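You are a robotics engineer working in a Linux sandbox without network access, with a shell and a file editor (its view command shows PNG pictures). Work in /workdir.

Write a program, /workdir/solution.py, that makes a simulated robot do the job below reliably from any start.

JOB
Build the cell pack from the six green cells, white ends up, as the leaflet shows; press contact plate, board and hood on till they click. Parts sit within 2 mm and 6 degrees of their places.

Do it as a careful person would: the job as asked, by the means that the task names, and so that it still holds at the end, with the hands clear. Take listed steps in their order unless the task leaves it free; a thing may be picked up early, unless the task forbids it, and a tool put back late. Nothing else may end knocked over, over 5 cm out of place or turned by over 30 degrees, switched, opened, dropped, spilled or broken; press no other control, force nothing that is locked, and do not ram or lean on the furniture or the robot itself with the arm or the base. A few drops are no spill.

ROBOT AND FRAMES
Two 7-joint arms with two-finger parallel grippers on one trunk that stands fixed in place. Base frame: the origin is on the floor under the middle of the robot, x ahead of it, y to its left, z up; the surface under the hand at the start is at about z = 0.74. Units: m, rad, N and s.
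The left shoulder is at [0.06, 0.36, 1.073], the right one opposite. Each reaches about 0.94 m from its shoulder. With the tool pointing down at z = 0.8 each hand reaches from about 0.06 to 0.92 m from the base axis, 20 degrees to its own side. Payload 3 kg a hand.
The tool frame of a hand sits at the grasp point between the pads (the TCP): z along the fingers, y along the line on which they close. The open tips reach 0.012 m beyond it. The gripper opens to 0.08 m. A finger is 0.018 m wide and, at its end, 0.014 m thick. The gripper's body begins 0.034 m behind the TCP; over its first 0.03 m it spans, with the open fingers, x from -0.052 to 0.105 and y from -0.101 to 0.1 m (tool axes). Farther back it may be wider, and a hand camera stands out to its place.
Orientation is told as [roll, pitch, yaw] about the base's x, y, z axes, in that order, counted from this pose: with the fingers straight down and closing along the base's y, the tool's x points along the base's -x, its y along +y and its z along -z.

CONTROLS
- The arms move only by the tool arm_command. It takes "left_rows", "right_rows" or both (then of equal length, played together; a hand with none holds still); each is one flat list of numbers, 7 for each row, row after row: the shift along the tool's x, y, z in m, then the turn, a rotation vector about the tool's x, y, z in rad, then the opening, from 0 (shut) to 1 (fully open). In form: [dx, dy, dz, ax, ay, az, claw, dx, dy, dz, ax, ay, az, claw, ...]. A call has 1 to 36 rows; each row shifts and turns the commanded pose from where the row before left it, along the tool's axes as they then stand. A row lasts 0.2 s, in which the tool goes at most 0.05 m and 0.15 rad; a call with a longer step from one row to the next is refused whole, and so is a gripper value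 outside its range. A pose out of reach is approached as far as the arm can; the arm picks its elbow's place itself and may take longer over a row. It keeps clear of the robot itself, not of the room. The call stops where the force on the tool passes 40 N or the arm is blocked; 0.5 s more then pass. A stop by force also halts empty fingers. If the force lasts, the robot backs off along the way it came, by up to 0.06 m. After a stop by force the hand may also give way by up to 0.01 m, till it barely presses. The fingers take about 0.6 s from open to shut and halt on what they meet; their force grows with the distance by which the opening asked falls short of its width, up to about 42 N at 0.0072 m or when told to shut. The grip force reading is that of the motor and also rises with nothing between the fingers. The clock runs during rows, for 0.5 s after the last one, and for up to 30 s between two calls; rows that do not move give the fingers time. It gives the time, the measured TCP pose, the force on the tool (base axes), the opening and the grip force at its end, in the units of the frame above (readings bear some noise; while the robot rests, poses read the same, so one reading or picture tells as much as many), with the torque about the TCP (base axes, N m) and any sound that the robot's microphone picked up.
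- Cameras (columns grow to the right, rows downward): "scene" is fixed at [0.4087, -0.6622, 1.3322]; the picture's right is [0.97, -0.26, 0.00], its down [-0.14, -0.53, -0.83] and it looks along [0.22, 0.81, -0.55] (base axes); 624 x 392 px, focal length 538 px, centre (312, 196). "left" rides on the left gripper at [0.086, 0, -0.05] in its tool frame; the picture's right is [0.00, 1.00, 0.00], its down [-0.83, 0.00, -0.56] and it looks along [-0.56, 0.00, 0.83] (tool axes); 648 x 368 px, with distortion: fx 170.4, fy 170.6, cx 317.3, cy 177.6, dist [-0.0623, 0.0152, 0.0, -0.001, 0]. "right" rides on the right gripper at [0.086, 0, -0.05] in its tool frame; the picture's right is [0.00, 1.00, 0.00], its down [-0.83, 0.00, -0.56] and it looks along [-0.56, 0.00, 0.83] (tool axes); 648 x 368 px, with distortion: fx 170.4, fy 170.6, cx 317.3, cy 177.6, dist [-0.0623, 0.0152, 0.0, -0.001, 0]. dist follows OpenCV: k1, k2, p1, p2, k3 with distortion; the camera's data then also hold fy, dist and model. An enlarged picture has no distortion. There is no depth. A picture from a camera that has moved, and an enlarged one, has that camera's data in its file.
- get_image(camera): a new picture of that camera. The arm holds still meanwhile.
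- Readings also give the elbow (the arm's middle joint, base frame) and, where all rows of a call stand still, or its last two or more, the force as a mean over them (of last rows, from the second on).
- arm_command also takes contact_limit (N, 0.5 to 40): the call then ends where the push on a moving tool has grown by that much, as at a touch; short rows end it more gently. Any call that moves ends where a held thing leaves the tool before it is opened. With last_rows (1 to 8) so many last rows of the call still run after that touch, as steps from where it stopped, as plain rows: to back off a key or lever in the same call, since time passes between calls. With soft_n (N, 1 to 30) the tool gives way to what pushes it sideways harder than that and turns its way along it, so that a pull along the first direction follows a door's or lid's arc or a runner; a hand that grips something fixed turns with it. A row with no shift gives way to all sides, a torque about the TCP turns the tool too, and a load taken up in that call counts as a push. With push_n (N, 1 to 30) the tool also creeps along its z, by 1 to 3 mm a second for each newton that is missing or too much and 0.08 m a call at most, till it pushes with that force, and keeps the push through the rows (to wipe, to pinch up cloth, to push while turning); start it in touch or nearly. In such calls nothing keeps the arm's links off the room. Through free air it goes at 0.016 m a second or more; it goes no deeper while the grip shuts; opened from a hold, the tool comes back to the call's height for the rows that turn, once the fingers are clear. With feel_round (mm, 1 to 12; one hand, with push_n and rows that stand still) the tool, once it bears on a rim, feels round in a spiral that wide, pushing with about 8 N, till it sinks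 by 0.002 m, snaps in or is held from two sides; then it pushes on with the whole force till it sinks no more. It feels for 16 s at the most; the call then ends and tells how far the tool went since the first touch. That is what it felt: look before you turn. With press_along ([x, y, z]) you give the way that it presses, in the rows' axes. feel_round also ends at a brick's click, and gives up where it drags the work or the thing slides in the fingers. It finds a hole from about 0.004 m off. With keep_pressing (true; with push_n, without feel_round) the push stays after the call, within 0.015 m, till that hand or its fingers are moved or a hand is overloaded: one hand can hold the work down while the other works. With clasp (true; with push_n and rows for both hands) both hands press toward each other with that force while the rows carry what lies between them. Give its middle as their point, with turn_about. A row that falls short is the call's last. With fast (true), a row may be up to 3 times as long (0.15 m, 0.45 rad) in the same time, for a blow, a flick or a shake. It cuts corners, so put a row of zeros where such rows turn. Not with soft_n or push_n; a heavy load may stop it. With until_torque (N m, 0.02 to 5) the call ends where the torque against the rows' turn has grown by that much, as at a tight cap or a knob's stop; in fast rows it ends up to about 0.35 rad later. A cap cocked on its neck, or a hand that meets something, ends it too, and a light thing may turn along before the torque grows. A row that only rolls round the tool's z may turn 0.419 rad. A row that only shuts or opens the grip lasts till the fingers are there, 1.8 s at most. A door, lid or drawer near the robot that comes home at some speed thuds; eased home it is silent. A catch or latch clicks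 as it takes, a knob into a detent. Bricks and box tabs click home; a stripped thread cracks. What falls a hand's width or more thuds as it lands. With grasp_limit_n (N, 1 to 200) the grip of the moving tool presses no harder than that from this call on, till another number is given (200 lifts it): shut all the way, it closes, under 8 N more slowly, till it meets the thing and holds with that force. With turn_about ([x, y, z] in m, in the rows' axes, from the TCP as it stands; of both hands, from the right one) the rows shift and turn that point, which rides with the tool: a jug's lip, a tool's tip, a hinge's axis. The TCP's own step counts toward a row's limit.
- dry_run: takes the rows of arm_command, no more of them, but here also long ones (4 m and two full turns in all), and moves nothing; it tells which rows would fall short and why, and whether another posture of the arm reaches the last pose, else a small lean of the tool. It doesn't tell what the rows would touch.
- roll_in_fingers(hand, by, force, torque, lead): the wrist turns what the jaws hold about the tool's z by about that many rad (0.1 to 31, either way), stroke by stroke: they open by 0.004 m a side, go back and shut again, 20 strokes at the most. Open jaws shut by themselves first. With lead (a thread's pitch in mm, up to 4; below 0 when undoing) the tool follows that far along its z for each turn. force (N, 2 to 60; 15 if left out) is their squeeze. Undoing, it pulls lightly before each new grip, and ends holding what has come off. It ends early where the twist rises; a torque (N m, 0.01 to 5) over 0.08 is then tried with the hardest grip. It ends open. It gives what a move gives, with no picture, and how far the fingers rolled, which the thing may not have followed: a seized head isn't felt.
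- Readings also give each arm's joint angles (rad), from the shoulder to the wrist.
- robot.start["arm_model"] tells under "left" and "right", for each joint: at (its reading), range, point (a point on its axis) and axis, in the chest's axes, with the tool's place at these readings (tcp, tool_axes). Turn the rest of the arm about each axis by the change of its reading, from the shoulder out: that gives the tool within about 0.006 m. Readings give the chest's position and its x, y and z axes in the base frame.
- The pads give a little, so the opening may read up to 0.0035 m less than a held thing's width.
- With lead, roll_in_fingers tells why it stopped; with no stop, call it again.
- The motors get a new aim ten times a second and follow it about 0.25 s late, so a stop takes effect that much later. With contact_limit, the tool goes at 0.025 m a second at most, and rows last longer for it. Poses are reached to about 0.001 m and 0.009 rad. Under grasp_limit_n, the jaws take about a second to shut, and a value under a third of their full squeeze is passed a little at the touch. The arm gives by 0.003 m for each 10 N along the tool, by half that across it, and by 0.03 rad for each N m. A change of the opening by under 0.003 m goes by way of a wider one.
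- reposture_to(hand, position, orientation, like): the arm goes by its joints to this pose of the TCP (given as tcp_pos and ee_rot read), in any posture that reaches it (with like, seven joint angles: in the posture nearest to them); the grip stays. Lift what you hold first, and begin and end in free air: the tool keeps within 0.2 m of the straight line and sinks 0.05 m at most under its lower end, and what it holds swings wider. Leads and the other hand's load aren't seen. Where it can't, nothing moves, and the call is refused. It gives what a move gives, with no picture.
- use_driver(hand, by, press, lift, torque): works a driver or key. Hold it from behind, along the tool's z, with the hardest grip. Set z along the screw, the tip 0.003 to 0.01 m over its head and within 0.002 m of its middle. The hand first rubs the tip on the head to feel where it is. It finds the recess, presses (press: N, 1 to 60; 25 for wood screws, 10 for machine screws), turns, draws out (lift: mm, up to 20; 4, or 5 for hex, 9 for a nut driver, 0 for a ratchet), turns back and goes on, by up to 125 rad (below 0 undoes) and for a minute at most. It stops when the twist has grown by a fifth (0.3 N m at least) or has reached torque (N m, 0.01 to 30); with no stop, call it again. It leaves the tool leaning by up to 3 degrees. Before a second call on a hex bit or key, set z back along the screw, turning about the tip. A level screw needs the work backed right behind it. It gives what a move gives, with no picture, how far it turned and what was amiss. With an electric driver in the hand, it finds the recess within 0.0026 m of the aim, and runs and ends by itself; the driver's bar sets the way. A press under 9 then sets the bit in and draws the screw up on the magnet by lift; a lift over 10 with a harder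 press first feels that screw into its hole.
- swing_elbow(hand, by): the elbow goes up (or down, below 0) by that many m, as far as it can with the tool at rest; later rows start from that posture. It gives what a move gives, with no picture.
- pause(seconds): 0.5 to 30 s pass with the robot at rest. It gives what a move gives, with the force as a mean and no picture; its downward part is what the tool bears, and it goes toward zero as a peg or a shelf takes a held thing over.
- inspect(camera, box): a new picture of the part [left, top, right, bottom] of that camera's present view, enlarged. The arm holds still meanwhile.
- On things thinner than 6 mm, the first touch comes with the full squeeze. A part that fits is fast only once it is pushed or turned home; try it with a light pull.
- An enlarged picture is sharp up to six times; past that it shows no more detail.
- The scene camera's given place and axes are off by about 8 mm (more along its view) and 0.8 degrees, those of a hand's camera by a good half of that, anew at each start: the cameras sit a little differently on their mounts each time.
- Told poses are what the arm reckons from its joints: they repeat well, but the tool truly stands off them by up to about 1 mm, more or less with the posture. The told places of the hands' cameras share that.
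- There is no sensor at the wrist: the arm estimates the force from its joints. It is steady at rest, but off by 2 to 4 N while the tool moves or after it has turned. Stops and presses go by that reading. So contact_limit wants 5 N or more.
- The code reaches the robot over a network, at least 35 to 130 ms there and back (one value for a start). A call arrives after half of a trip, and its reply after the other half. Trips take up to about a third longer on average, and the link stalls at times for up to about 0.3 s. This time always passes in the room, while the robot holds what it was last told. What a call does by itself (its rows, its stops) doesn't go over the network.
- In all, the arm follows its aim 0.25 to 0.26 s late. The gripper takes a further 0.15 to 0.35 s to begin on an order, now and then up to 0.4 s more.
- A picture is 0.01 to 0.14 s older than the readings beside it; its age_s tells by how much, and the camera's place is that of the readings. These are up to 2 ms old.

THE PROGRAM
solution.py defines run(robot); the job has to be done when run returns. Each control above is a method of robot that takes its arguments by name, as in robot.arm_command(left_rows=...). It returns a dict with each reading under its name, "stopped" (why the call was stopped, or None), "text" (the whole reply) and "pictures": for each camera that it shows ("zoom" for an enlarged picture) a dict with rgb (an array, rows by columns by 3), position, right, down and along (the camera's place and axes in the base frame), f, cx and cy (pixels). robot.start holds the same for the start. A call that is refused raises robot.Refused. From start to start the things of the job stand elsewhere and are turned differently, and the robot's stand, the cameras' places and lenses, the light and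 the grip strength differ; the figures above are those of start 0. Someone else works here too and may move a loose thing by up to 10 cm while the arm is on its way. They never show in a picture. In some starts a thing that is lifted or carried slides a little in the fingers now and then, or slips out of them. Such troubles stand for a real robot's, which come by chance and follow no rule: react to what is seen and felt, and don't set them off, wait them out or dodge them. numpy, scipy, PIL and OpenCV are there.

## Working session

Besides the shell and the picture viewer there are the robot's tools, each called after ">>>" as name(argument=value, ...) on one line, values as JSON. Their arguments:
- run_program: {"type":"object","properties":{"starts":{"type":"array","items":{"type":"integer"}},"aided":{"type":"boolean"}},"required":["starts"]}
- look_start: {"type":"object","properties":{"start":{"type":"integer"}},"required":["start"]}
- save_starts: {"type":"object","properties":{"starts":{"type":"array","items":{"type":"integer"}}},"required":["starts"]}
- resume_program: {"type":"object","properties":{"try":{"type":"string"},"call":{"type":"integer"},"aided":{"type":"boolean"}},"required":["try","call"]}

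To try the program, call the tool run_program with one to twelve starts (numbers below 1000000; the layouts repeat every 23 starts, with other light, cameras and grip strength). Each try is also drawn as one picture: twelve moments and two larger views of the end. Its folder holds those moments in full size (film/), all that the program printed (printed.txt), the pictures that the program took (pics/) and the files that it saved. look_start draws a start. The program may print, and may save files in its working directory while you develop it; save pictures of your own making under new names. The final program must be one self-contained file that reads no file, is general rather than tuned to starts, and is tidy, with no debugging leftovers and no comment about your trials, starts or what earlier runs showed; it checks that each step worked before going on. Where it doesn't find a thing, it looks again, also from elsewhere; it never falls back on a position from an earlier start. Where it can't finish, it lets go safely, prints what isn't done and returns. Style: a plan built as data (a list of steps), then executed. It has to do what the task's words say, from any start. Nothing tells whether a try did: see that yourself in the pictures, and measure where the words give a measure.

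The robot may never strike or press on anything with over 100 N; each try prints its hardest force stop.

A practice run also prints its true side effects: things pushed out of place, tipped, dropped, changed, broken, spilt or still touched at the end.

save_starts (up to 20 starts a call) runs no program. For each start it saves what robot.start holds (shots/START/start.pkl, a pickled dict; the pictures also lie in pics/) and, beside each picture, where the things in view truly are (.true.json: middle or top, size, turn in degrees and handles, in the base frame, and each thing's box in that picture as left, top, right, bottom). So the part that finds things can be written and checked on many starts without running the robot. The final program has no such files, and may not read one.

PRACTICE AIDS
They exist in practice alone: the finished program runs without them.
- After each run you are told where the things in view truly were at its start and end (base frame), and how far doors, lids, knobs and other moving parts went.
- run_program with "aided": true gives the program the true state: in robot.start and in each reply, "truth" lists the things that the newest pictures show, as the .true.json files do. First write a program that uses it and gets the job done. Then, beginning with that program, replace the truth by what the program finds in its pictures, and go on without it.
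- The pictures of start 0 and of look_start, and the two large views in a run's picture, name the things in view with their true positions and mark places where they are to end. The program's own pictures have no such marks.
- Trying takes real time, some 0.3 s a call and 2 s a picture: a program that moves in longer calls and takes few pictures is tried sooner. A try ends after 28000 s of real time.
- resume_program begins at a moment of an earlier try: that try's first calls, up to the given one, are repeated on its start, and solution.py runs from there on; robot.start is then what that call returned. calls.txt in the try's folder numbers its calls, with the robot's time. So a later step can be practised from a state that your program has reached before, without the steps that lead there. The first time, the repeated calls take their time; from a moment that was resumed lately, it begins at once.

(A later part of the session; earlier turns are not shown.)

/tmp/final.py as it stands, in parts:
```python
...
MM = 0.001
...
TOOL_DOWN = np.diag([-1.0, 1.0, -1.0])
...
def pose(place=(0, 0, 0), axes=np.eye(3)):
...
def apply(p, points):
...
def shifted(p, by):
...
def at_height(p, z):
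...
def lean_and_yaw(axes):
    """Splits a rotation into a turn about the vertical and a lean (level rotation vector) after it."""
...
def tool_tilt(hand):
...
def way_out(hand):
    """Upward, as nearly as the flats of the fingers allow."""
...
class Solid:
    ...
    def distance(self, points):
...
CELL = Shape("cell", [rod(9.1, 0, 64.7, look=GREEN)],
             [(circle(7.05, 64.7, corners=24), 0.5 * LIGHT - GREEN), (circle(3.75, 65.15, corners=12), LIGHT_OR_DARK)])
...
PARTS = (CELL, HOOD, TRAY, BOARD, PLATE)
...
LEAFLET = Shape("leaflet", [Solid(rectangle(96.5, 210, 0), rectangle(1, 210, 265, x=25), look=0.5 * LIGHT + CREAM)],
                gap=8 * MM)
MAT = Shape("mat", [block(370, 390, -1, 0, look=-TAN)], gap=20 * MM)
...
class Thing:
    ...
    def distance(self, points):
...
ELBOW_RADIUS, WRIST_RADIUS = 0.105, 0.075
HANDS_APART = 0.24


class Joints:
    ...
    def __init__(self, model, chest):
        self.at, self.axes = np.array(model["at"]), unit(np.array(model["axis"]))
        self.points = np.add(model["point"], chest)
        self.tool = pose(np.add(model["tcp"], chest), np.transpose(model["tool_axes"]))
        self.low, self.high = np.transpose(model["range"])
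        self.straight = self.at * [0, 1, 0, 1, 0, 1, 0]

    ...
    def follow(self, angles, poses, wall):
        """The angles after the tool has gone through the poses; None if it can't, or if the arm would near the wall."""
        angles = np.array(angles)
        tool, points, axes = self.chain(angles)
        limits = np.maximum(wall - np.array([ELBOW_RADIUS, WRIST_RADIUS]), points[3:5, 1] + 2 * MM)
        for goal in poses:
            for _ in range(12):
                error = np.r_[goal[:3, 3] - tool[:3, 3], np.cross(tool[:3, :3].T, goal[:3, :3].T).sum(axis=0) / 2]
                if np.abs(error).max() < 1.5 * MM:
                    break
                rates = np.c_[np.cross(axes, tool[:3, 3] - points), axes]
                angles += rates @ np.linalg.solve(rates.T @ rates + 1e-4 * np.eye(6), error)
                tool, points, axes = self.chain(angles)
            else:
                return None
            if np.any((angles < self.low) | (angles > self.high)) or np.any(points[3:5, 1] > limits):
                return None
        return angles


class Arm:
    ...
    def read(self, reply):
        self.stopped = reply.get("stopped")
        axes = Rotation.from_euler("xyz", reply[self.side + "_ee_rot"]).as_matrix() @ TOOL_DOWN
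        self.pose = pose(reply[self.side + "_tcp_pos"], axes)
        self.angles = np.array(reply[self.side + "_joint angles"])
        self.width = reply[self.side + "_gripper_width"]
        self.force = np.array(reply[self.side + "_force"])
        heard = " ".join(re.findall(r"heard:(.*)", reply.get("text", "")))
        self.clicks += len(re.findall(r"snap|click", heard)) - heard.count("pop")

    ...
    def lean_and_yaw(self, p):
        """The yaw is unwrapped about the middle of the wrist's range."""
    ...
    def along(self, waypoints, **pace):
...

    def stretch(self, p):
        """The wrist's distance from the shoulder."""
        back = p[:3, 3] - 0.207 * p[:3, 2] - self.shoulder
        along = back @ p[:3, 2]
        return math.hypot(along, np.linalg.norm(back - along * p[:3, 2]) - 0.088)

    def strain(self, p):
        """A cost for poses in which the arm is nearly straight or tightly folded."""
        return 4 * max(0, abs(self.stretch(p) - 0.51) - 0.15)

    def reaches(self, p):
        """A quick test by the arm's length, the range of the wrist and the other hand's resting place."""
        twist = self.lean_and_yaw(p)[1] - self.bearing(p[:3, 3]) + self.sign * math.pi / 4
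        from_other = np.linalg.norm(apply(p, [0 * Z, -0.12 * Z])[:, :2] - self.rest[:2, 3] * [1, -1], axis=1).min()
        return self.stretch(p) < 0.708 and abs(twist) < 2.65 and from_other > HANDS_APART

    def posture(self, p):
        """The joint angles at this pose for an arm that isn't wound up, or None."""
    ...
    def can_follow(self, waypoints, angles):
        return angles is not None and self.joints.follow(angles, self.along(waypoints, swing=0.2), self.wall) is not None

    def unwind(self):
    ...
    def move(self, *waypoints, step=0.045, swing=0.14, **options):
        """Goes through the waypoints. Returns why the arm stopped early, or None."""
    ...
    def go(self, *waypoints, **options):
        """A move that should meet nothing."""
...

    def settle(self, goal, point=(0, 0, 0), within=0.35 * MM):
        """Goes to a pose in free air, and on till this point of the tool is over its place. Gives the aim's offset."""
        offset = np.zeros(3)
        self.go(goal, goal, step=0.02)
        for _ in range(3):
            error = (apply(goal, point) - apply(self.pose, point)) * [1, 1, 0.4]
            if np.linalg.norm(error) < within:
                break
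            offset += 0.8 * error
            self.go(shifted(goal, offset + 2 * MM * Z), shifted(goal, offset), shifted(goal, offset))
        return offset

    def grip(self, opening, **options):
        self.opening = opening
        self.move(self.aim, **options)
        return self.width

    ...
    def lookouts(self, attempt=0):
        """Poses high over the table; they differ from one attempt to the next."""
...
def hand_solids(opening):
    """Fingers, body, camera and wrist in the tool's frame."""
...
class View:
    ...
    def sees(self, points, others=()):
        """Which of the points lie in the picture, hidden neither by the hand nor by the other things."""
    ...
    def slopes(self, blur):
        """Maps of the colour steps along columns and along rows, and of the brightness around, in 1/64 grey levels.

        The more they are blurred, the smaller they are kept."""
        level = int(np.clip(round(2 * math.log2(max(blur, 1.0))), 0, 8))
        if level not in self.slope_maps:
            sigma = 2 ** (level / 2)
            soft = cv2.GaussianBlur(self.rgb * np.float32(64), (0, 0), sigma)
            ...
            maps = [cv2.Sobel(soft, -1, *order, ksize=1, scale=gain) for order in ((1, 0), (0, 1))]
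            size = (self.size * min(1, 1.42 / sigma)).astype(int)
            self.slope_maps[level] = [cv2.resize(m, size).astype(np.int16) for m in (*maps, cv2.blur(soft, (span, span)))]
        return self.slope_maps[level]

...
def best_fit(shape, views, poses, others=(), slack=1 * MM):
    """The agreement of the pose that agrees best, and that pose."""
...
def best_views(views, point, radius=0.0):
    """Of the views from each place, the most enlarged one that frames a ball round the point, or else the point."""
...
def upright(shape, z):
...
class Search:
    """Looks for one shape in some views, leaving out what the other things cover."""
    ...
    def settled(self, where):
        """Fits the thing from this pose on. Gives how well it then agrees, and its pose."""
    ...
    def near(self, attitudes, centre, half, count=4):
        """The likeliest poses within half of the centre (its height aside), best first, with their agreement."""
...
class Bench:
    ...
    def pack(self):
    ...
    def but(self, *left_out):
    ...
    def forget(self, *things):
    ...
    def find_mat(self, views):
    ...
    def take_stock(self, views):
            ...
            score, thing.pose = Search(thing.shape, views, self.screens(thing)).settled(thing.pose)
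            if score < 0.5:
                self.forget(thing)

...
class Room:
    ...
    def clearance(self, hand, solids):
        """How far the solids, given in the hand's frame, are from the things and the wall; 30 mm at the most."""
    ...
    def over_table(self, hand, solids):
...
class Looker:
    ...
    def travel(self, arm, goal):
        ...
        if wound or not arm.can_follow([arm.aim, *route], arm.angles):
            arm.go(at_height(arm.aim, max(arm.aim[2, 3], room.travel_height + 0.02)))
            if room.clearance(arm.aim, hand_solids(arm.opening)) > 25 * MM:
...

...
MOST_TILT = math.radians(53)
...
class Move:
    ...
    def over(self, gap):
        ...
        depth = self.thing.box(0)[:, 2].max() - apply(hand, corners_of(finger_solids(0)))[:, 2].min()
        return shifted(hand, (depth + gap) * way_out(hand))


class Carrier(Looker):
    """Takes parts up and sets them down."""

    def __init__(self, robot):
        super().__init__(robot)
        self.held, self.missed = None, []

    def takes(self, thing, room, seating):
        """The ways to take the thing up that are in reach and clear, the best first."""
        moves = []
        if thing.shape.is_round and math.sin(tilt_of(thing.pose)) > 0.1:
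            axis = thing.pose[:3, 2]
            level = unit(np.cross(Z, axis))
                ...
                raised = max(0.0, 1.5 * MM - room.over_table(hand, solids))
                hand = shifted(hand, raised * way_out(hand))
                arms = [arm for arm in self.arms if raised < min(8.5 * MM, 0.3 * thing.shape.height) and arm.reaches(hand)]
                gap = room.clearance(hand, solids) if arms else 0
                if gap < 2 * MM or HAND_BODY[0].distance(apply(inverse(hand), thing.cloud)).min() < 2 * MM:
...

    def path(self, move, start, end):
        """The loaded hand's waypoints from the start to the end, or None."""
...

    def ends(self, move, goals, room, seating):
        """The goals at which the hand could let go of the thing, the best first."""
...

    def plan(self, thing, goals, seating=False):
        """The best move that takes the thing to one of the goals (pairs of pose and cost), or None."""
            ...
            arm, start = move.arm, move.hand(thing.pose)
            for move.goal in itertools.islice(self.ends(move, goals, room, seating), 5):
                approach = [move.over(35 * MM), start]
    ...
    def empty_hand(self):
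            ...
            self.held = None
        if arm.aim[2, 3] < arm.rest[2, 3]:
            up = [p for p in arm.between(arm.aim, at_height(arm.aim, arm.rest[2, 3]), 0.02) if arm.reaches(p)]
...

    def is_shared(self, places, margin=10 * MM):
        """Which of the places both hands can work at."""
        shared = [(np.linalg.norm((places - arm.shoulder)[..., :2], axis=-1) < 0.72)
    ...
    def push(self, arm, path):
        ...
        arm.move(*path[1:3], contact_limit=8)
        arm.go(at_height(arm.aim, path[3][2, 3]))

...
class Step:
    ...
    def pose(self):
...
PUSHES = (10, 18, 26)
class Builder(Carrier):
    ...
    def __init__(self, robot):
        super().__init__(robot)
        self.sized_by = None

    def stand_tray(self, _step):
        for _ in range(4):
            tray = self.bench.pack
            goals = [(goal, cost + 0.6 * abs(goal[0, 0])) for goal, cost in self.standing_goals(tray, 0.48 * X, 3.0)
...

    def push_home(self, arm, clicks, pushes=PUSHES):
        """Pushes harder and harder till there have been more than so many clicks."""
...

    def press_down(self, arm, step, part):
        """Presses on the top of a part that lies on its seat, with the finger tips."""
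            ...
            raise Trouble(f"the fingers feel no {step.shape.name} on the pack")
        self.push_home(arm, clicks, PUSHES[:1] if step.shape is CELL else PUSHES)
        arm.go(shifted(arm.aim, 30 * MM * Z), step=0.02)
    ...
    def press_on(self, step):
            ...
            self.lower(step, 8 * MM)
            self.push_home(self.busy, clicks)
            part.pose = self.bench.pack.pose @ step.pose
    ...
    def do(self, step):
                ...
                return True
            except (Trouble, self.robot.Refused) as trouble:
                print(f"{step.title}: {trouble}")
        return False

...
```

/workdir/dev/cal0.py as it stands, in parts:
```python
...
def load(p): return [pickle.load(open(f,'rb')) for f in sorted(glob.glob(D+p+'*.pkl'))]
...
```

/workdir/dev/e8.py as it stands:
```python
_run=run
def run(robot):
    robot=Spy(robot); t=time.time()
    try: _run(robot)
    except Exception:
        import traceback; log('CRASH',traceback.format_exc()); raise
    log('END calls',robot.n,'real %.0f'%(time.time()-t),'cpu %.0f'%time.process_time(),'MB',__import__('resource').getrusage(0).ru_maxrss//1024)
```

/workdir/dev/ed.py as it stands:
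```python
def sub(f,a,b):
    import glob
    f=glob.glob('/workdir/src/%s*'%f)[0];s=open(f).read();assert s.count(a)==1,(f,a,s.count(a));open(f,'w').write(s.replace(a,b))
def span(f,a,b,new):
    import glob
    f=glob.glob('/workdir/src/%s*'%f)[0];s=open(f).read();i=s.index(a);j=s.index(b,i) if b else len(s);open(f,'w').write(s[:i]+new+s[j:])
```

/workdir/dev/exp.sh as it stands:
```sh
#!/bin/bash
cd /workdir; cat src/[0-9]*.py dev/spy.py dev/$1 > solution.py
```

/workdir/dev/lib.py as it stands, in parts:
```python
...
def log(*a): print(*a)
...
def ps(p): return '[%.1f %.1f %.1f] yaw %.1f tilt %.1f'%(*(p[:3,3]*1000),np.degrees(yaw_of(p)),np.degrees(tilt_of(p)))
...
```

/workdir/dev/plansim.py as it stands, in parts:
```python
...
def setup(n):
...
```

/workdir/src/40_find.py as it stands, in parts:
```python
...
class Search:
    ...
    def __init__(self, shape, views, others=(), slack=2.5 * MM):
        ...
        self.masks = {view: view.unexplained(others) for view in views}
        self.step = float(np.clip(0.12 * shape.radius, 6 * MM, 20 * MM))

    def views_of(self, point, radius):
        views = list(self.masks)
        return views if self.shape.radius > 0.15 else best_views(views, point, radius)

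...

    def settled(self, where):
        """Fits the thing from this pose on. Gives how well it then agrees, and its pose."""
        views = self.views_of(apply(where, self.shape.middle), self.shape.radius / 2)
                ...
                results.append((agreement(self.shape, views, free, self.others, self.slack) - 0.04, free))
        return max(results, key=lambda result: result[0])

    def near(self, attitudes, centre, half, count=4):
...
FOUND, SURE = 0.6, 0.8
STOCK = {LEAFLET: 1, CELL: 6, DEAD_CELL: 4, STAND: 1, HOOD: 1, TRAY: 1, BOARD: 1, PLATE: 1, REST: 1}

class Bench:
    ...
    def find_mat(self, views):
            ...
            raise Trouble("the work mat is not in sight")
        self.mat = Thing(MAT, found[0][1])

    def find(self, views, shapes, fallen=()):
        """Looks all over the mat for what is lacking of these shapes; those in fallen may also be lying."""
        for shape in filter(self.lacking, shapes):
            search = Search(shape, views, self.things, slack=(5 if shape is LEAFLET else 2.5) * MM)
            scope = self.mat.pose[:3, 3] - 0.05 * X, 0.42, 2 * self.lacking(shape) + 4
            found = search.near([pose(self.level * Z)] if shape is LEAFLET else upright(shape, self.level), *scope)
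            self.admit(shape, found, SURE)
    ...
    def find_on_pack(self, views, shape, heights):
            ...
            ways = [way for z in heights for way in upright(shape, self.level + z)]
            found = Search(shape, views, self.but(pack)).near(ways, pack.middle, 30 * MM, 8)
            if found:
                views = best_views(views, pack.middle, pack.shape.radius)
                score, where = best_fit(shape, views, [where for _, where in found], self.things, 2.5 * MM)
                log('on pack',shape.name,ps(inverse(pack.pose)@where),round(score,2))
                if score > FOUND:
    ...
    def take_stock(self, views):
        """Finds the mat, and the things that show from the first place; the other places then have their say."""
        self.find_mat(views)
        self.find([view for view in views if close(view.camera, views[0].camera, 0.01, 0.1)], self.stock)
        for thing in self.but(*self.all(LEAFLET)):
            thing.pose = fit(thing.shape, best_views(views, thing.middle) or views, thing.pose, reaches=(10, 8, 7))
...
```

View /workdir/dev/v.png

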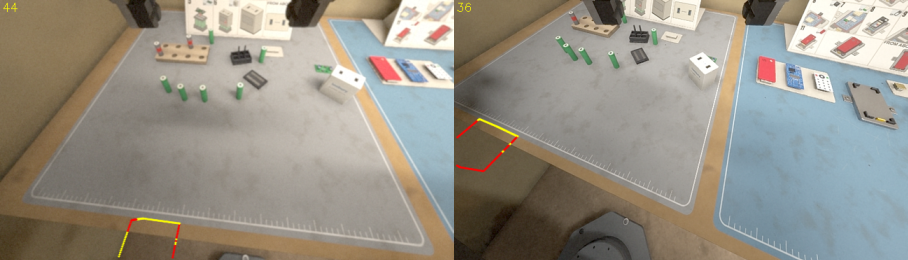

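```bash
cd /workdir && cp -r src /tmp/src_before && python3 - <<'E'
exec(open('/workdir/dev/ed.py').read())
# ---- finding
sub('40','''    def settled(self, where):
        """Fits the thing from this pose on. Gives how well it then agrees, and its pose."""''','''    def settled(self, where):
        """Fits the thing from this pose on. Gives how well it agrees, less so if no view shows it whole, and its pose."""''')
sub('40','''        return max(results, key=lambda result: result[0])
''','''        score, where = max(results, key=lambda result: result[0])
        shown = 1 if self.is_large else max(view.sees(apply(where, self.shape.corners)).mean() for view in views)
        return score * min(1, shown + 0.2), where
''')
sub('40','''        self.step = float(np.clip(0.12 * shape.radius, 6 * MM, 20 * MM))
''','''        self.step = float(np.clip(0.12 * shape.radius, 6 * MM, 20 * MM))
        self.is_large = shape.radius > 0.15
''')
sub('40','''        return views if self.shape.radius > 0.15 else best_views''','''        return views if self.is_large else best_views''')
sub('40','STOCK = {LEAFLET: 1, CELL','STOCK = {CELL')
sub('40','''        self.mat = Thing(MAT, found[0][1])
''','''        self.mat = Thing(MAT, found[0][1])

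    def find_leaflet(self, views):
        """It stands behind the work, and little more than its foot shows."""
        found = Search(LEAFLET, views, slack=6 * MM).near([pose(self.level * Z)], self.mat.middle + 0.25 * X, 0.16)
        for s,w in found[:2]: log('leaflet',ps(w),round(s,2))
        self.things = [Thing(LEAFLET, where) for score, where in found[:1] if score > 0.3]
''')
sub('40','''            search = Search(shape, views, self.things, slack=(5 if shape is LEAFLET else 2.5) * MM)
''','''            search = Search(shape, views, self.things)
''')
sub('40','''search.near([pose(self.level * Z)] if shape is LEAFLET else upright(shape, self.level), *scope)''','''search.near(upright(shape, self.level), *scope)''')
sub('40','''        self.find_mat(views)
''','''        self.find_mat(views)
        self.find_leaflet(views)
''')
sub('40','''            found = Search(shape, views, self.but(pack)).near(ways, pack.middle, 30 * MM, 8)
            if found:
                views = best_views(views, pack.middle, pack.shape.radius)
                score, where = best_fit(shape, views, [where for _, where in found], self.things, 2.5 * MM)
''','''            found = [where for _, where in Search(shape, views, self.but(pack)).near(ways, pack.middle, 30 * MM, 8)
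                     if shape is not CELL or pack.distance(apply(where, [shape.middle])) > -4 * MM]
            if found:
                views = best_views(views, pack.middle, pack.shape.radius)
                score, where = best_fit(shape, views, found, self.things, 2.5 * MM)
''')
E
cat > /tmp/run2.sh <<'E'
#!/bin/bash
cd /workdir; a=(); b=(); i=0; for r in "$@"; do if ((i%2)); then a+=($r); else b+=($r); fi; i=$((i+1)); done
python3 dev/sv.py -v "${a[@]}" > /tmp/a.txt & python3 dev/sv.py -v "${b[@]}" > /tmp/b.txt; wait; cat /tmp/a.txt /tmp/b.txt | grep '^leaflet\|^found hood\|lacking\|Error' | cut -c1-200
E
chmod +x /tmp/run2.sh; /tmp/run2.sh 27_65 23_49 23_51 26_60 19_31 20_43 20_46 26_63 27_68 26_57 27_66 27_69
```

```text
leaflet [968.0 3.1 740.0] yaw 0.8 tilt 0.0 0.99
leaflet [967.9 15.8 740.0] yaw 0.7 tilt 0.0 0.73
found hood [551.8 -84.6 740.0] yaw 159.3 tilt 0.0 0.83
23_49 [36] mat [0.68 0.13] leaflet-mat [ 0.29 -0.13] lacking [('dead cell', 2)] bad [] 13s
leaflet [916.3 26.9 740.0] yaw -0.8 tilt 0.0 0.91
leaflet [916.1 -7.0 740.0] yaw -0.8 tilt 0.0 0.66
found hood [715.7 -150.7 740.0] yaw 109.4 tilt 0.0 0.98
26_60 [50] mat [0.65 0.13] leaflet-mat [ 0.27 -0.1 ] lacking [('dead cell', 2)] bad [] 32s
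leaflet [921.3 33.8 740.0] yaw -1.5 tilt 0.0 0.94
leaflet [919.0 -48.6 740.0] yaw -1.7 tilt 0.0 0.66
found hood [702.7 -291.9 740.0] yaw 73.2 tilt 0.0 0.81
20_43 [36] mat [0.64 0.08] leaflet-mat [ 0.28 -0.05] lacking [('dead cell', 2)] bad [] 9s
leaflet [963.4 55.4 740.0] yaw -1.7 tilt 0.0 0.95
leaflet [967.4 172.9 740.0] yaw -1.8 tilt 0.0 0.63
found hood [713.8 -162.5 740.0] yaw 80.2 tilt 0.0 0.9
26_63 [36] mat [0.7  0.08] leaflet-mat [ 0.27 -0.02] lacking [('dead cell', 2)] bad [] 10s
leaflet [932.4 61.0 740.0] yaw -0.1 tilt 0.0 0.92
leaflet [932.7 177.1 740.0] yaw -0.1 tilt 0.0 0.64
found hood [642.3 -228.6 740.0] yaw 12.8 tilt 0.0 0.94
26_57 [46] mat [0.65 0.08] leaflet-mat [ 0.29 -0.02] lacking [('dead cell', 2), ('board', 1)] bad [('tray', '[460.9 195.0 740.0] yaw 42.9 tilt 0.0', np.float64(0.054))] 33s
leaflet [964.3 42.3 740.0] yaw -0.7 tilt 0.0 0.94
leaflet [964.9 82.1 740.0] yaw -0.7 tilt 0.0 0.66
found hood [597.8 -202.2 740.0] yaw 50.2 tilt 0.0 0.95
27_69 [34] mat [0.68 0.08] leaflet-mat [ 0.28 -0.04] lacking [('dead cell', 2)] bad [] 10s
leaflet [1032.4 110.3 740.0] yaw -0.0 tilt 0.0 0.97
leaflet [1032.6 140.8 740.0] yaw -0.1 tilt 0.0 0.73
found hood [689.3 -190.7 740.0] yaw 53.2 tilt 0.0 0.82
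27_65 [32] mat [0.73 0.13] leaflet-mat [ 0.3  -0.02] lacking [('dead cell', 2)] bad [] 37s
leaflet [912.5 -7.9 740.0] yaw -2.1 tilt 0.0 0.97
leaflet [913.9 31.9 740.0] yaw -2.1 tilt 0.0 0.62
found hood [676.9 -45.7 740.0] yaw 84.3 tilt 0.0 0.81
23_51 [36] mat [0.65 0.13] leaflet-mat [ 0.26 -0.14] lacking [('dead cell', 2)] bad [] 9s
leaflet [984.4 60.5 740.0] yaw 0.2 tilt 0.0 0.94
leaflet [984.5 104.5 740.0] yaw 0.2 tilt 0.0 0.67
found hood [728.4 -247.8 740.0] yaw 162.5 tilt 0.0 0.84
19_31 [34] mat [0.68 0.08] leaflet-mat [ 0.3  -0.02] lacking [('dead cell', 2)] bad [] 9s
leaflet [962.2 42.5 740.0] yaw -0.8 tilt 0.0 0.95
leaflet [963.7 159.4 740.0] yaw -0.7 tilt 0.0 0.67
found hood [597.4 -202.0 740.0] yaw 49.8 tilt 0.0 0.94
20_46 [34] mat [0.68 0.08] leaflet-mat [ 0.28 -0.04] lacking [('dead cell', 2)] bad [] 10s
leaflet [931.2 109.2 740.0] yaw -0.2 tilt 0.0 0.98
leaflet [931.3 139.7 740.0] yaw -0.0 tilt 0.0 0.66
found hood [660.1 -91.3 740.0] yaw 70.6 tilt 0.0 0.91
27_68 [48] mat [0.65 0.13] leaflet-mat [ 0.28 -0.02] lacking [('dead cell', 2)] bad [('tray', '[557.6 384.7 740.0] yaw 94.0 tilt 0.0', np.float64(0.053))] 10s
leaflet [924.2 32.8 740.0] yaw -1.7 tilt 0.0 0.95
leaflet [921.9 -48.1 740.0] yaw -1.7 tilt 0.0 0.65
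found hood [702.2 -292.3 740.0] yaw 73.3 tilt 0.0 0.78
27_66 [63] mat [0.65 0.08] leaflet-mat [ 0.27 -0.05] lacking [('dead cell', 2)] bad [] 10s
```

```bash
cd /workdir && sed -i 's/self.mat.middle + 0.25 \* X, 0.16)/self.mat.middle + 0.22 * X, 0.2)/' src/40_find.py && awk '/^STEP press the hood on 0/{f=1} f' runs/027_start65/log.txt | head -16 | cut -c1-330; cat dev/plansim.py; python3 - <<'E'
import pickle
s=pickle.load(open('/workdir/shots/19/start.pkl','rb'))
m=s['arm_model']['left']
print(m['range']); print(m['point']); print(m['at'])
E
```

```text
STEP press the hood on 0
  #377 618.6 r n10 [ 379.9 -329.5  960.6] [-0.002, 0.002, 0.401] E [ -35 -339 1385] F [1.1, 1.9, 1.0] w 0.0801 0.0  
  #378 look f=630
push hood left [385.0 209.3 758.0] yaw -76.4 tilt 28.6 [-0.9659  0.2588  0.    ]
  #379 622.9 l n14 [386.1 209.6 837.2] [0.012, -0.496, -1.337] E [ 137  320 1388] F [1.9, 0.4, 1.6] w 0.0 28.0  
  #380 628.8 l n4 [333.6 224.2 757.5] [0.012, -0.496, -1.336] E [ 191  260 1355] F [1.7, -0.6, 0.1] w 0.0 28.2 {'contact_limit': 8} 
  #381 629.8 l n2 [333.1 224.  837. ] [0.011, -0.496, -1.334] E [ 110  346 1395] F [1.2, -1.4, -2.0] w 0.0 28.2  
  #382 633.1 l n2 [334.  225.5 855.9] [0.032, -0.485, -1.349] E [ 181  500 1342] F [0.1, -0.5, -1.3] w 0.0801 0.0  the left forearm leant on something, up to 152 N | hardest press of base, trunk or arm so far: 38 N | stopped in row 2 (left hand): the arm was blocked (forearm on something outside)
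TROUBLE the left hand stopped: the arm was blocked (forearm on something outside)
STEP press the hood on 1
  #383 634.7 l n3 [333.  213.1 858.3] [0.037, -0.48, -1.356] E [ 181  483 1350] F [-1.3, 0.9, 0.7] w 0.0801 0.0  the left forearm leant on something, up to 75 N | hardest press of base, trunk or arm so far: 72 N | stopped in row 2 (left hand): the arm was blocked (forearm on something outside)
TROUBLE the left hand stopped: the arm was blocked (forearm on something outside)
STEP press the hood on 2
  #384 635.7 l n3 [332.1 212.4 873.8] [0.044, -0.469, -1.365] E [ 180  504 1340] F [-0.3, -0.7, 0.8] w 0.0801 0.1  the left forearm leant on something, up to 76 N | hardest press of base, trunk or arm so far: 72 N | stopped in row 2 (left hand): the arm was blocked (forearm on something outside)
TROUBLE the left hand stopped: the arm was blocked (forearm on something outside)
STEP press the hood on 3
# offline: can a fallen part be brought to an upright seating grasp?
exec(open('/workdir/dev/lib.py').read())
sys.path.insert(0,'/workdir/dev'); from lay import things
LOGS=[]
def log(*a): LOGS.append(' '.join(map(str,a)))
SH={'cell tray':TRAY,'green cell':CELL,'contact plate':PLATE,'usb board':BOARD,'case hood':HOOD}
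class R:
    def __init__(s,n): s.start=pickle.load(open(f'/workdir/shots/{n}/start.pkl','rb'))
def setup(n):
    J=Builder(R(n)); b=J.bench; T=things(n)
    st=[np.array(t['centre']) for t in T if t['name']=='cell stand']
    st=st[0]*[1,1,0] if st else np.array([.76,.3,0])
    P=lambda x,y,yaw=0: pose(st+[x,y,.74],turn(np.radians(yaw)*Z))
    b.mat=Thing(MAT,P(-.08,-.175))
    b.things=[Thing(LEAFLET,P(.224,-.19)),Thing(STAND,P(0,0,90)),Thing(DEAD_CELL,P(-.024,.072)),Thing(DEAD_CELL,P(.024,-.024)),Thing(REST,P(.05,-.325,90))]
    for t in T:
        if t['name'] in SH: b.things.append(Thing(SH[t['name']],pose([*t['centre'][:2],.74],turn(np.radians(t['yaw'])*Z))))
    J.arms[0].wall=Room(b).wall
    return J
def build(J,k):
    b=J.bench; tray=b.pack
    goals=[(g,c+0.6*abs(g[0,0])) for g,c in J.standing_goals(tray,0.48*X,3.0) if J.is_shared(g[:3,3],.045)]
    tray.pose=max(turned(min(goals,key=lambda e:e[1])[0],ACROSS),key=lambda w:w[0,1])
    for s in PLAN[2:2+k]: b.join(min(b.all(s.shape),key=lambda p:apart(p.pose,tray.pose)),s.pose)
    s=PLAN[2+k]; return s,min(b.all(s.shape),key=lambda p:apart(p.pose,tray.pose))
def solve(J,s,part):
    def shift(m):
        if 0.1<tilt_of(m.goal)<1.5: m.goal=pose([*m.goal[:2,3],.74],turn(yaw_of(m.goal)*Z))
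        m.thing.pose=m.goal
    def push(arm,path): part.pose=shifted(part.pose,0.8*(path[2]-path[1])[:3,3])
    J.shift=shift; J.push=push; J.find_anew=lambda t:0
    for i in range(5):
        if J.plan(part,[(J.over_pack(x),0) for x in J.seats(s)],True): return i
        try: J.make_handy(part)
        except Trouble: return -1
    return -2
if __name__=='__main__':
    rng=np.random.default_rng(int(sys.argv[3]) if len(sys.argv)>3 else 0); res=[]; mode=sys.argv[1]; t0=time.time()
    for it in range(int(sys.argv[2])):
        n=it%23; J=setup(n); k={'hood':8,'hoodup':8,'plate':6,'board':7}.get(mode,rng.integers(6)); s,part=build(J,k); pack=J.bench.pack; p0=part.pose[:3,3].copy()
        while True:
            u=rng.random() if mode=='way' else 1
            c=(p0+u*(pack.pose[:3,3]-p0)+rng.normal(0,.035 if mode=='way' else .05,3))*[1,1,0]
            if mode=='behind': c=(J.bench.one(STAND).pose[:3,3]+rng.uniform(-1,1,3)*[.13,.2,0])*[1,1,0]
            ways=lying(part.shape,.74)
            if mode in('up','hoodup'): ways=turned(pose(.74*Z)@part.shape.upended,range(0,360,20))
            if mode=='stand': ways=[pose(.74*Z)]
            part.pose=shifted(ways[rng.integers(len(ways))],c)
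            if all(o.distance(part.cloud)>0 for o in J.bench.but(part)): break
        at=part.pose; gap=min((o.distance(part.cloud),o.shape.name) for o in J.bench.but(part)); LOGS.clear()
        r=solve(J,s,part); res.append(r)
        if r<0: print(n,k,r,len(LOGS),ps(at),'gap %.0f %s'%(gap[0]*1000,gap[1]))
    print(mode,dict(zip(*[x.tolist() for x in np.unique(res,return_counts=True)])),'%.1f s each'%((time.time()-t0)/len(res)))
[[-2.86234, 2.86234], [-1.72788, 1.72788], [-2.86234, 2.86234], [0.10472, 3.03687], [-2.86234, 2.86234], [-0.57596, 3.12414], [-3.64774, 2.07694]]
[[0.06, 0.36, 0.0], [0.06, 0.36, 0.0], [-0.0197, 0.3618, 0.3058], [0.06, 0.3578, 0.3266], [0.4313, 0.3408, 0.1995], [0.4313, 0.3408, 0.1995], [0.5191, 0.3369, 0.0925]]
[0.02251, -0.25499, 0.02635, 2.36684, 0.00768, 1.03044, 0.04416]
```

```bash
cd /workdir && tail -n +378 runs/027_start65/calls.txt | head -5 | cut -c1-200; python3 - <<'E'
exec(open('/workdir/dev/plansim.py').read().split("if __name__")[0])
J=setup(19); a=J.arms[0]
ax=Rotation.from_euler('xyz',[0.011,-0.496,-1.334]).as_matrix()@TOOL_DOWN
for p in ([.386,.21,.837],[.333,.224,.757],[.333,.224,.837],[.333,.224,.856],[.333,.224,.88],[.333,.224,.91]):
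    P=pose(p,ax); w=P[:3,3]-0.207*P[:3,2]-a.shoulder
    print(p,a.posture(P),round(a.stretch(P),3),np.linalg.norm(w[:2]).round(3))
for P in [a.rest,*a.lookouts(0),*a.lookouts(1),*a.lookouts(2),*a.lookouts(3)]:
    w=P[:3,3]-0.207*P[:3,2]-a.shoulder
    print(P[:3,3],a.posture(P),round(a.stretch(P),3),np.linalg.norm(w[:2]).round(3))
a=J.arms[1]
for P in [a.rest,*a.lookouts(0),*a.lookouts(1),*a.lookouts(2),*a.lookouts(3)]:
    w=P[:3,3]-0.207*P[:3,2]-a.shoulder
    print(P[:3,3],a.posture(P),round(a.stretch(P),3),np.linalg.norm(w[:2]).round(3))
E
```

```text
378 618.7 s inspect
379 622.9 s arm_command
380 628.8 s arm_command
381 629.8 s arm_command
382 633.1 s arm_command
[0.386, 0.21, 0.837] [ 0.7757  0.0139 -0.3232  2.8051  1.6111  0.3729 -2.4273] 0.23 0.305
[0.333, 0.224, 0.757] [ 0.7702  0.2802 -0.3058  2.798   2.11    0.5181 -2.9338] 0.219 0.251
[0.333, 0.224, 0.837] [ 1.283  -0.1397 -0.8046  2.9398  1.7213  0.2666 -2.546 ] 0.178 0.251
[0.333, 0.224, 0.856] None 0.172 0.251
[0.333, 0.224, 0.88] None 0.167 0.251
[0.333, 0.224, 0.91] None 0.165 0.251
[0.38 0.33 0.96] [ 0.0967 -0.5427 -0.0036  2.9179 -0.0026  0.7665 -0.3043] 0.251 0.321
[0.48 0.12 1.1 ] [ 0.1783 -0.2636  0.3341  2.2857  0.0465  1.0401  0.5825] 0.445 0.47
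[0.52 0.31 1.1 ] [ 0.0543 -0.322   0.0505  2.3611  0.0184  1.0224 -0.0059] 0.424 0.446
[0.38 0.12 1.1 ] [ 0.2341 -0.5548  0.388   2.5168  0.1704  1.0883  0.6002] 0.377 0.388
[0.52 0.31 1.1 ] [ 0.0543 -0.322   0.0505  2.3611  0.0184  1.0224 -0.0059] 0.424 0.446
[0.6  0.12 1.1 ] [ 0.1731  0.0732  0.2629  1.9226 -0.0678  1.0805  0.5649] 0.539 0.576
[0.44 0.31 1.1 ] [ 0.0684 -0.5839  0.0574  2.5786  0.0345  1.0665  0.0022] 0.359 0.367
[0.42 0.12 1.1 ] [ 0.2058 -0.4366  0.3665  2.4318  0.1194  1.0594  0.5903] 0.403 0.42
[0.62 0.31 1.1 ] [ 0.0451 -0.0211  0.0434  2.039   0.0021  1.0439 -0.0122] 0.511 0.545
[ 0.38 -0.33  0.96] [ 0.0651 -0.5434  0.0328  2.918   0.0245  0.7669 -0.3245] 0.251 0.321
[0.52 0.   1.1 ] [ 0.3721  0.0563  0.3119  1.9425 -0.0766  1.0846  0.7168] 0.534 0.571
[ 0.46 -0.2   1.1 ] [ 0.1918 -0.43    0.174   2.4516  0.0838  1.0357 -0.037 ] 0.397 0.414
[0.42 0.   1.1 ] [ 0.3742 -0.1826  0.4087  2.199   0.0186  1.0535  0.7701] 0.469 0.497
[ 0.46 -0.2   1.1 ] [ 0.1918 -0.43    0.174   2.4516  0.0838  1.0357 -0.037 ] 0.397 0.414
[0.64 0.   1.1 ] [ 0.3906  0.3714  0.2128  1.5153 -0.1299  1.1985  0.6301] 0.623 0.668
[ 0.38 -0.2   1.1 ] [ 0.2471 -0.6871  0.1964  2.6393  0.1343  1.1031 -0.0015] 0.34 0.341
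[0.46 0.   1.1 ] [ 0.3691 -0.0878  0.37    2.1049 -0.0253  1.0595  0.7505] 0.494 0.526
[ 0.56 -0.2   1.1 ] [ 0.1503 -0.1338  0.1527  2.1667  0.0282  1.0274 -0.0613] 0.477 0.508
```

```bash
cd /workdir && python3 - <<'E'
exec(open('/workdir/dev/ed.py').read())
sub('20','HANDS_APART = 0.24\n','HANDS_APART = 0.24\nLEAST_REACH, MOST_REACH = 0.315, 0.708\n')
sub('20','self.low, self.high = np.transpose(model["range"])','self.low, self.high = np.add(model["range"], [0.05, -0.05]).T')
sub('20','''        limits = np.maximum(wall''','''        low, high = np.minimum(self.low, angles - 0.01), np.maximum(self.high, angles + 0.01)
        limits = np.maximum(wall''')
sub('20','(angles < self.low) | (angles > self.high)','(angles < low) | (angles > high)')
sub('20','''        self.force = np.array(reply[self.side + "_force"])
''','')
span('20','    def stretch(self, p):','    def strain','''    def wrist(self, p):
        """The place of the wrist's last joint, seen from the shoulder."""
        return apply(p, -0.207 * Z) - self.shoulder

    def stretch(self, p):
        """The distance from the shoulder to the forearm's end."""
        x, y, z = self.wrist(p) @ p[:3, :3]
        return math.hypot(z, math.hypot(x, y) - 0.088)

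''')
sub('20','''        return self.stretch(p) < 0.708 and abs(twist) < 2.65 and from_other > HANDS_APART
''','''        return (math.hypot(*self.wrist(p)[:2]) > LEAST_REACH and self.stretch(p) < MOST_REACH
                and abs(twist) < 2.65 and from_other > HANDS_APART)
''')
sub('20','''        return angles is not None and self.joints.follow(angles, self.along(waypoints, swing=0.2), self.wall) is not None
''','''        poses = self.along(waypoints, swing=0.2)
        return angles is not None and self.joints.follow(angles, poses, self.wall) is not None
''')
sub('20','''    def settle(self''','''    def rise(self, height):
        """Goes straight up to this height, or as near to it as the arm can."""
        for z in np.arange(height, self.aim[2, 3] + 1 * MM, -0.02):
            goal = at_height(self.aim, z)
            if self.stretch(goal) < MOST_REACH and self.can_follow([self.aim, goal], self.angles):
                self.go(goal)
                break

    def settle(self''')
sub('60','arm.go(at_height(arm.aim, max(arm.aim[2, 3], room.travel_height + 0.02)))','arm.rise(room.travel_height + 0.02)')
span('70','        if arm.aim[2, 3] < arm.rest[2, 3]:','\n    def is_shared','        arm.rise(arm.rest[2, 3])\n')
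sub('70','        arm.go(at_height(arm.aim, path[3][2, 3]))','        arm.rise(path[3][2, 3])')
sub('70','''                hand = shifted(hand, raised * way_out(hand))
                arms = [arm for arm in self.arms if raised < min(8.5 * MM, 0.3 * thing.shape.height) and arm.reaches(hand)]
''','''                if raised >= min(8.5 * MM, 0.3 * thing.shape.height):
                    continue
                hand = shifted(hand, raised * way_out(hand))
                arms = [arm for arm in self.arms if arm.reaches(hand)]
''')
# ends -> Move, push_home -> Arm
span('70','    def ends(self, move','    def plan(self','')
sub('70','''        return shifted(hand, (depth + gap) * way_out(hand))
''','''        return shifted(hand, (depth + gap) * way_out(hand))

    def ends(self, goals, room, seating):
        """The goals at which the hand could let go of the thing, the best first."""
        arm, solids, ends = self.arm, hand_solids(self.grip.opening), []
        first_yaw = arm.lean_and_yaw(self.hand(self.thing.pose))[1]
        for goal, cost in goals:
            end = self.hand(goal)
            if tool_tilt(end) < MOST_TILT and room.over_table(end, solids) > 0 and arm.reaches(end):
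                yaw = arm.lean_and_yaw(end)[1]
                swing = 0.3 * abs(yaw) if seating else 0.1 * abs(yaw - first_yaw)
                ends.append((cost + swing + arm.strain(end), goal))
        ends.sort(key=lambda entry: entry[0])
        return (goal for _, goal in ends if room.clearance(self.hand(goal), solids) > 3 * MM)
''')
sub('70','self.ends(move, goals, room, seating)','move.ends(goals, room, seating)')
span('80','    def push_home(self','    def press_down','')
sub('20','''    def grip(self, opening, **options):
        self.opening = opening
        self.move(self.aim, **options)
''','''    def push_home(self, pushes, clicks):
        """Pushes with one force after the other till there have been more than so many clicks, then eases off."""
        for force in pushes:
            self.move(*[self.aim] * 8, push_n=force)
            log('PUSH',force,'%.1f'%(self.pose[2,3]*1000),self.clicks-clicks)
            if self.clicks > clicks:
                break
        self.move(*[self.aim] * 5, push_n=2)

    def grip(self, opening):
        self.opening = opening
        self.move(self.aim)
''')
sub('80','self.push_home(arm, clicks, PUSHES[:1] if step.shape is CELL else PUSHES)','arm.push_home(PUSHES[:1] if step.shape is CELL else PUSHES, clicks)')
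sub('80','self.push_home(self.busy, clicks)','self.busy.push_home(PUSHES, clicks)')
sub('80','''        self.sized_by = None

''','''        self.sized_by = None
        # The last two come from fits to pictures that show next to nothing of a thing.
        self.setbacks = (Trouble, robot.Refused, ValueError, cv2.error)

''')
sub('80','''            except (Trouble, self.robot.Refused) as trouble:
                log('TROUBLE',trouble)
''','''            except self.setbacks as trouble:
                log('TROUBLE',trouble,'' if isinstance(trouble,Trouble) else 'CRASH '+__import__('traceback').format_exc())
''')
sub('80','except (Trouble, self.robot.Refused) as trouble:','except self.setbacks as trouble:')
sub('40','''            if score < 0.5:
                self.forget(thing)''','''            if score < (0.7 if thing.shape in PARTS else 0.5):
                self.forget(thing)''')
E
grep -n '\.grip(' src/*.py | cut -c1-120; python3 dev/final.py /tmp/final.py
(for m in way pack hood stand; do timeout 280 python3 dev/plansim.py $m 23; done > /tmp/a.txt 2>&1 &  for m in hoodup plate board up; do timeout 280 python3 dev/plansim.py $m 23; done > /tmp/b.txt 2>&1; wait); cat /tmp/a.txt /tmp/b.txt
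```

```text
src/70_carry.py:164:        self.held, move.width = move, arm.grip(0)
src/70_carry.py:166:            arm.grip(move.grip.opening)
src/70_carry.py:201:        arm.grip(min(FULL_OPENING, arm.width + gap))
src/70_carry.py:242:            if arm.grip(0) > 3 * MM:
1916 lines
long 606 122 self.slope_maps[level] = [cv2.resize(m, size).astype(np.int16) for m in (*maps, cv2.blur(soft, (span
long 872 122 """Fits the thing from this pose on. Gives how well it agrees, less so if no view shows it whole, an
unused ['run']
write-only set()
Traceback (most recent call last):
  File "/workdir/dev/plansim.py", line 40, in <module>
    n=it%23; J=setup(n); k={'hood':8,'hoodup':8,'plate':6,'board':7}.get(mode,rng.integers(6)); s,part=build(J,k); pack=J.bench.pack; p0=part.pose[:3,3].copy()
               ~~~~~^^^
  File "/workdir/dev/plansim.py", line 10, in setup
    J=Builder(R(n)); b=J.bench; T=things(n)
  File "/workdir/src/80_build.py", line 43, in __init__
    self.setbacks = (Trouble, robot.Refused, ValueError, cv2.error)
                              ^^^^^^^^^^^^^
AttributeError: 'R' object has no attribute 'Refused'
Traceback (most recent call last):
  File "/workdir/dev/plansim.py", line 40, in <module>
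    n=it%23; J=setup(n); k={'hood':8,'hoodup':8,'plate':6,'board':7}.get(mode,rng.integers(6)); s,part=build(J,k); pack=J.bench.pack; p0=part.pose[:3,3].copy()
               ~~~~~^^^
  File "/workdir/dev/plansim.py", line 10, in setup
    J=Builder(R(n)); b=J.bench; T=things(n)
  File "/workdir/src/80_build.py", line 43, in __init__
    self.setbacks = (Trouble, robot.Refused, ValueError, cv2.error)
                              ^^^^^^^^^^^^^
AttributeError: 'R' object has no attribute 'Refused'
Traceback (most recent call last):
  File "/workdir/dev/plansim.py", line 40, in <module>
    n=it%23; J=setup(n); k={'hood':8,'hoodup':8,'plate':6,'board':7}.get(mode,rng.integers(6)); s,part=build(J,k); pack=J.bench.pack; p0=part.pose[:3,3].copy()
               ~~~~~^^^
  File "/workdir/dev/plansim.py", line 10, in setup
    J=Builder(R(n)); b=J.bench; T=things(n)
  File "/workdir/src/80_build.py", line 43, in __init__
    self.setbacks = (Trouble, robot.Refused, ValueError, cv2.error)
                              ^^^^^^^^^^^^^
AttributeError: 'R' object has no attribute 'Refused'
Traceback (most recent call last):
  File "/workdir/dev/plansim.py", line 40, in <module>
    n=it%23; J=setup(n); k={'hood':8,'hoodup':8,'plate':6,'board':7}.get(mode,rng.integers(6)); s,part=build(J,k); pack=J.bench.pack; p0=part.pose[:3,3].copy()
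               ~~~~~^^^
  File "/workdir/dev/plansim.py", line 10, in setup
    J=Builder(R(n)); b=J.bench; T=things(n)
  File "/workdir/src/80_build.py", line 43, in __init__
    self.setbacks = (Trouble, robot.Refused, ValueError, cv2.error)
                              ^^^^^^^^^^^^^
AttributeError: 'R' object has no attribute 'Refused'
Traceback (most recent call last):
  File "/workdir/dev/plansim.py", line 40, in <module>
    n=it%23; J=setup(n); k={'hood':8,'hoodup':8,'plate':6,'board':7}.get(mode,rng.integers(6)); s,part=build(J,k); pack=J.bench.pack; p0=part.pose[:3,3].copy()
               ~~~~~^^^
  File "/workdir/dev/plansim.py", line 10, in setup
    J=Builder(R(n)); b=J.bench; T=things(n)
  File "/workdir/src/80_build.py", line 43, in __init__
    self.setbacks = (Trouble, robot.Refused, ValueError, cv2.error)
                              ^^^^^^^^^^^^^
AttributeError: 'R' object has no attribute 'Refused'
Traceback (most recent call last):
  File "/workdir/dev/plansim.py", line 40, in <module>
    n=it%23; J=setup(n); k={'hood':8,'hoodup':8,'plate':6,'board':7}.get(mode,rng.integers(6)); s,part=build(J,k); pack=J.bench.pack; p0=part.pose[:3,3].copy()
               ~~~~~^^^
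  File "/workdir/dev/plansim.py", line 10, in setup
    J=Builder(R(n)); b=J.bench; T=things(n)
  File "/workdir/src/80_build.py", line 43, in __init__
    self.setbacks = (Trouble, robot.Refused, ValueError, cv2.error)
                              ^^^^^^^^^^^^^
AttributeError: 'R' object has no attribute 'Refused'
Traceback (most recent call last):
  File "/workdir/dev/plansim.py", line 40, in <module>
    n=it%23; J=setup(n); k={'hood':8,'hoodup':8,'plate':6,'board':7}.get(mode,rng.integers(6)); s,part=build(J,k); pack=J.bench.pack; p0=part.pose[:3,3].copy()
               ~~~~~^^^
  File "/workdir/dev/plansim.py", line 10, in setup
    J=Builder(R(n)); b=J.bench; T=things(n)
  File "/workdir/src/80_build.py", line 43, in __init__
    self.setbacks = (Trouble, robot.Refused, ValueError, cv2.error)
                              ^^^^^^^^^^^^^
AttributeError: 'R' object has no attribute 'Refused'
Traceback (most recent call last):
  File "/workdir/dev/plansim.py", line 40, in <module>
    n=it%23; J=setup(n); k={'hood':8,'hoodup':8,'plate':6,'board':7}.get(mode,rng.integers(6)); s,part=build(J,k); pack=J.bench.pack; p0=part.pose[:3,3].copy()
               ~~~~~^^^
  File "/workdir/dev/plansim.py", line 10, in setup
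    J=Builder(R(n)); b=J.bench; T=things(n)
  File "/workdir/src/80_build.py", line 43, in __init__
    self.setbacks = (Trouble, robot.Refused, ValueError, cv2.error)
                              ^^^^^^^^^^^^^
AttributeError: 'R' object has no attribute 'Refused'
```

```bash
cd /workdir && sed -i 's/^class R:$/class R:\n    Refused=KeyError/' dev/plansim.py && python3 - <<'E'
exec(open('/workdir/dev/ed.py').read())
sub('30','''            size = (self.size * min(1, 1.42 / sigma)).astype(int)
            self.slope_maps[level] = [cv2.resize(m, size).astype(np.int16) for m in (*maps, cv2.blur(soft, (span, span)))]
''','''            maps.append(cv2.blur(soft, (span, span)))
            size = (self.size * min(1, 1.42 / sigma)).astype(int)
            self.slope_maps[level] = [cv2.resize(image, size).astype(np.int16) for image in maps]
''')
sub('40','"""Fits the thing from this pose on. Gives how well it agrees, less so if no view shows it whole, and its pose."""','"""Fits the thing from this pose on. Gives its agreement (less if no view shows it whole) and its pose."""')
E
python3 dev/final.py /tmp/final.py
(for m in way pack hood stand; do timeout 140 python3 dev/plansim.py $m 23; done > /tmp/a.txt 2>&1 &  for m in hoodup plate board up; do timeout 140 python3 dev/plansim.py $m 23; done > /tmp/b.txt 2>&1; wait); cat /tmp/a.txt /tmp/b.txt | tail -30
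```

```text
1917 lines
unused ['run']
write-only set()
way {1: 9, 2: 13, 3: 1} 3.5 s each
pack {1: 8, 2: 15} 3.2 s each
hood {1: 12, 2: 11} 5.0 s each
stand {0: 23} 0.7 s each
3 6 -1 0 [344.8 -1.5 762.6] yaw 50.0 tilt 90.0 gap 1 pack
plate {-1: 1, 1: 6, 2: 10, 3: 4, 4: 2} 4.4 s each
```

```bash
cd /workdir && (for m in hoodup; do timeout 520 python3 dev/plansim.py $m 16; done > /tmp/a.txt 2>&1 &  for m in board up; do timeout 270 python3 dev/plansim.py $m 16; done > /tmp/b.txt 2>&1; wait); cat /tmp/a.txt /tmp/b.txt | tail -30; bash dev/exp.sh e8.py; df -h /workdir | tail -1; du -sh runs
```

```text
hoodup {2: 16} 9.2 s each
3 7 -1 0 [345.9 -2.5 754.0] yaw 50.0 tilt 133.0 gap 5 pack
board {-1: 1, 1: 6, 2: 9} 4.5 s each
/dev/vda        252G  8.3G   73G  11% /
6.8G	runs
```

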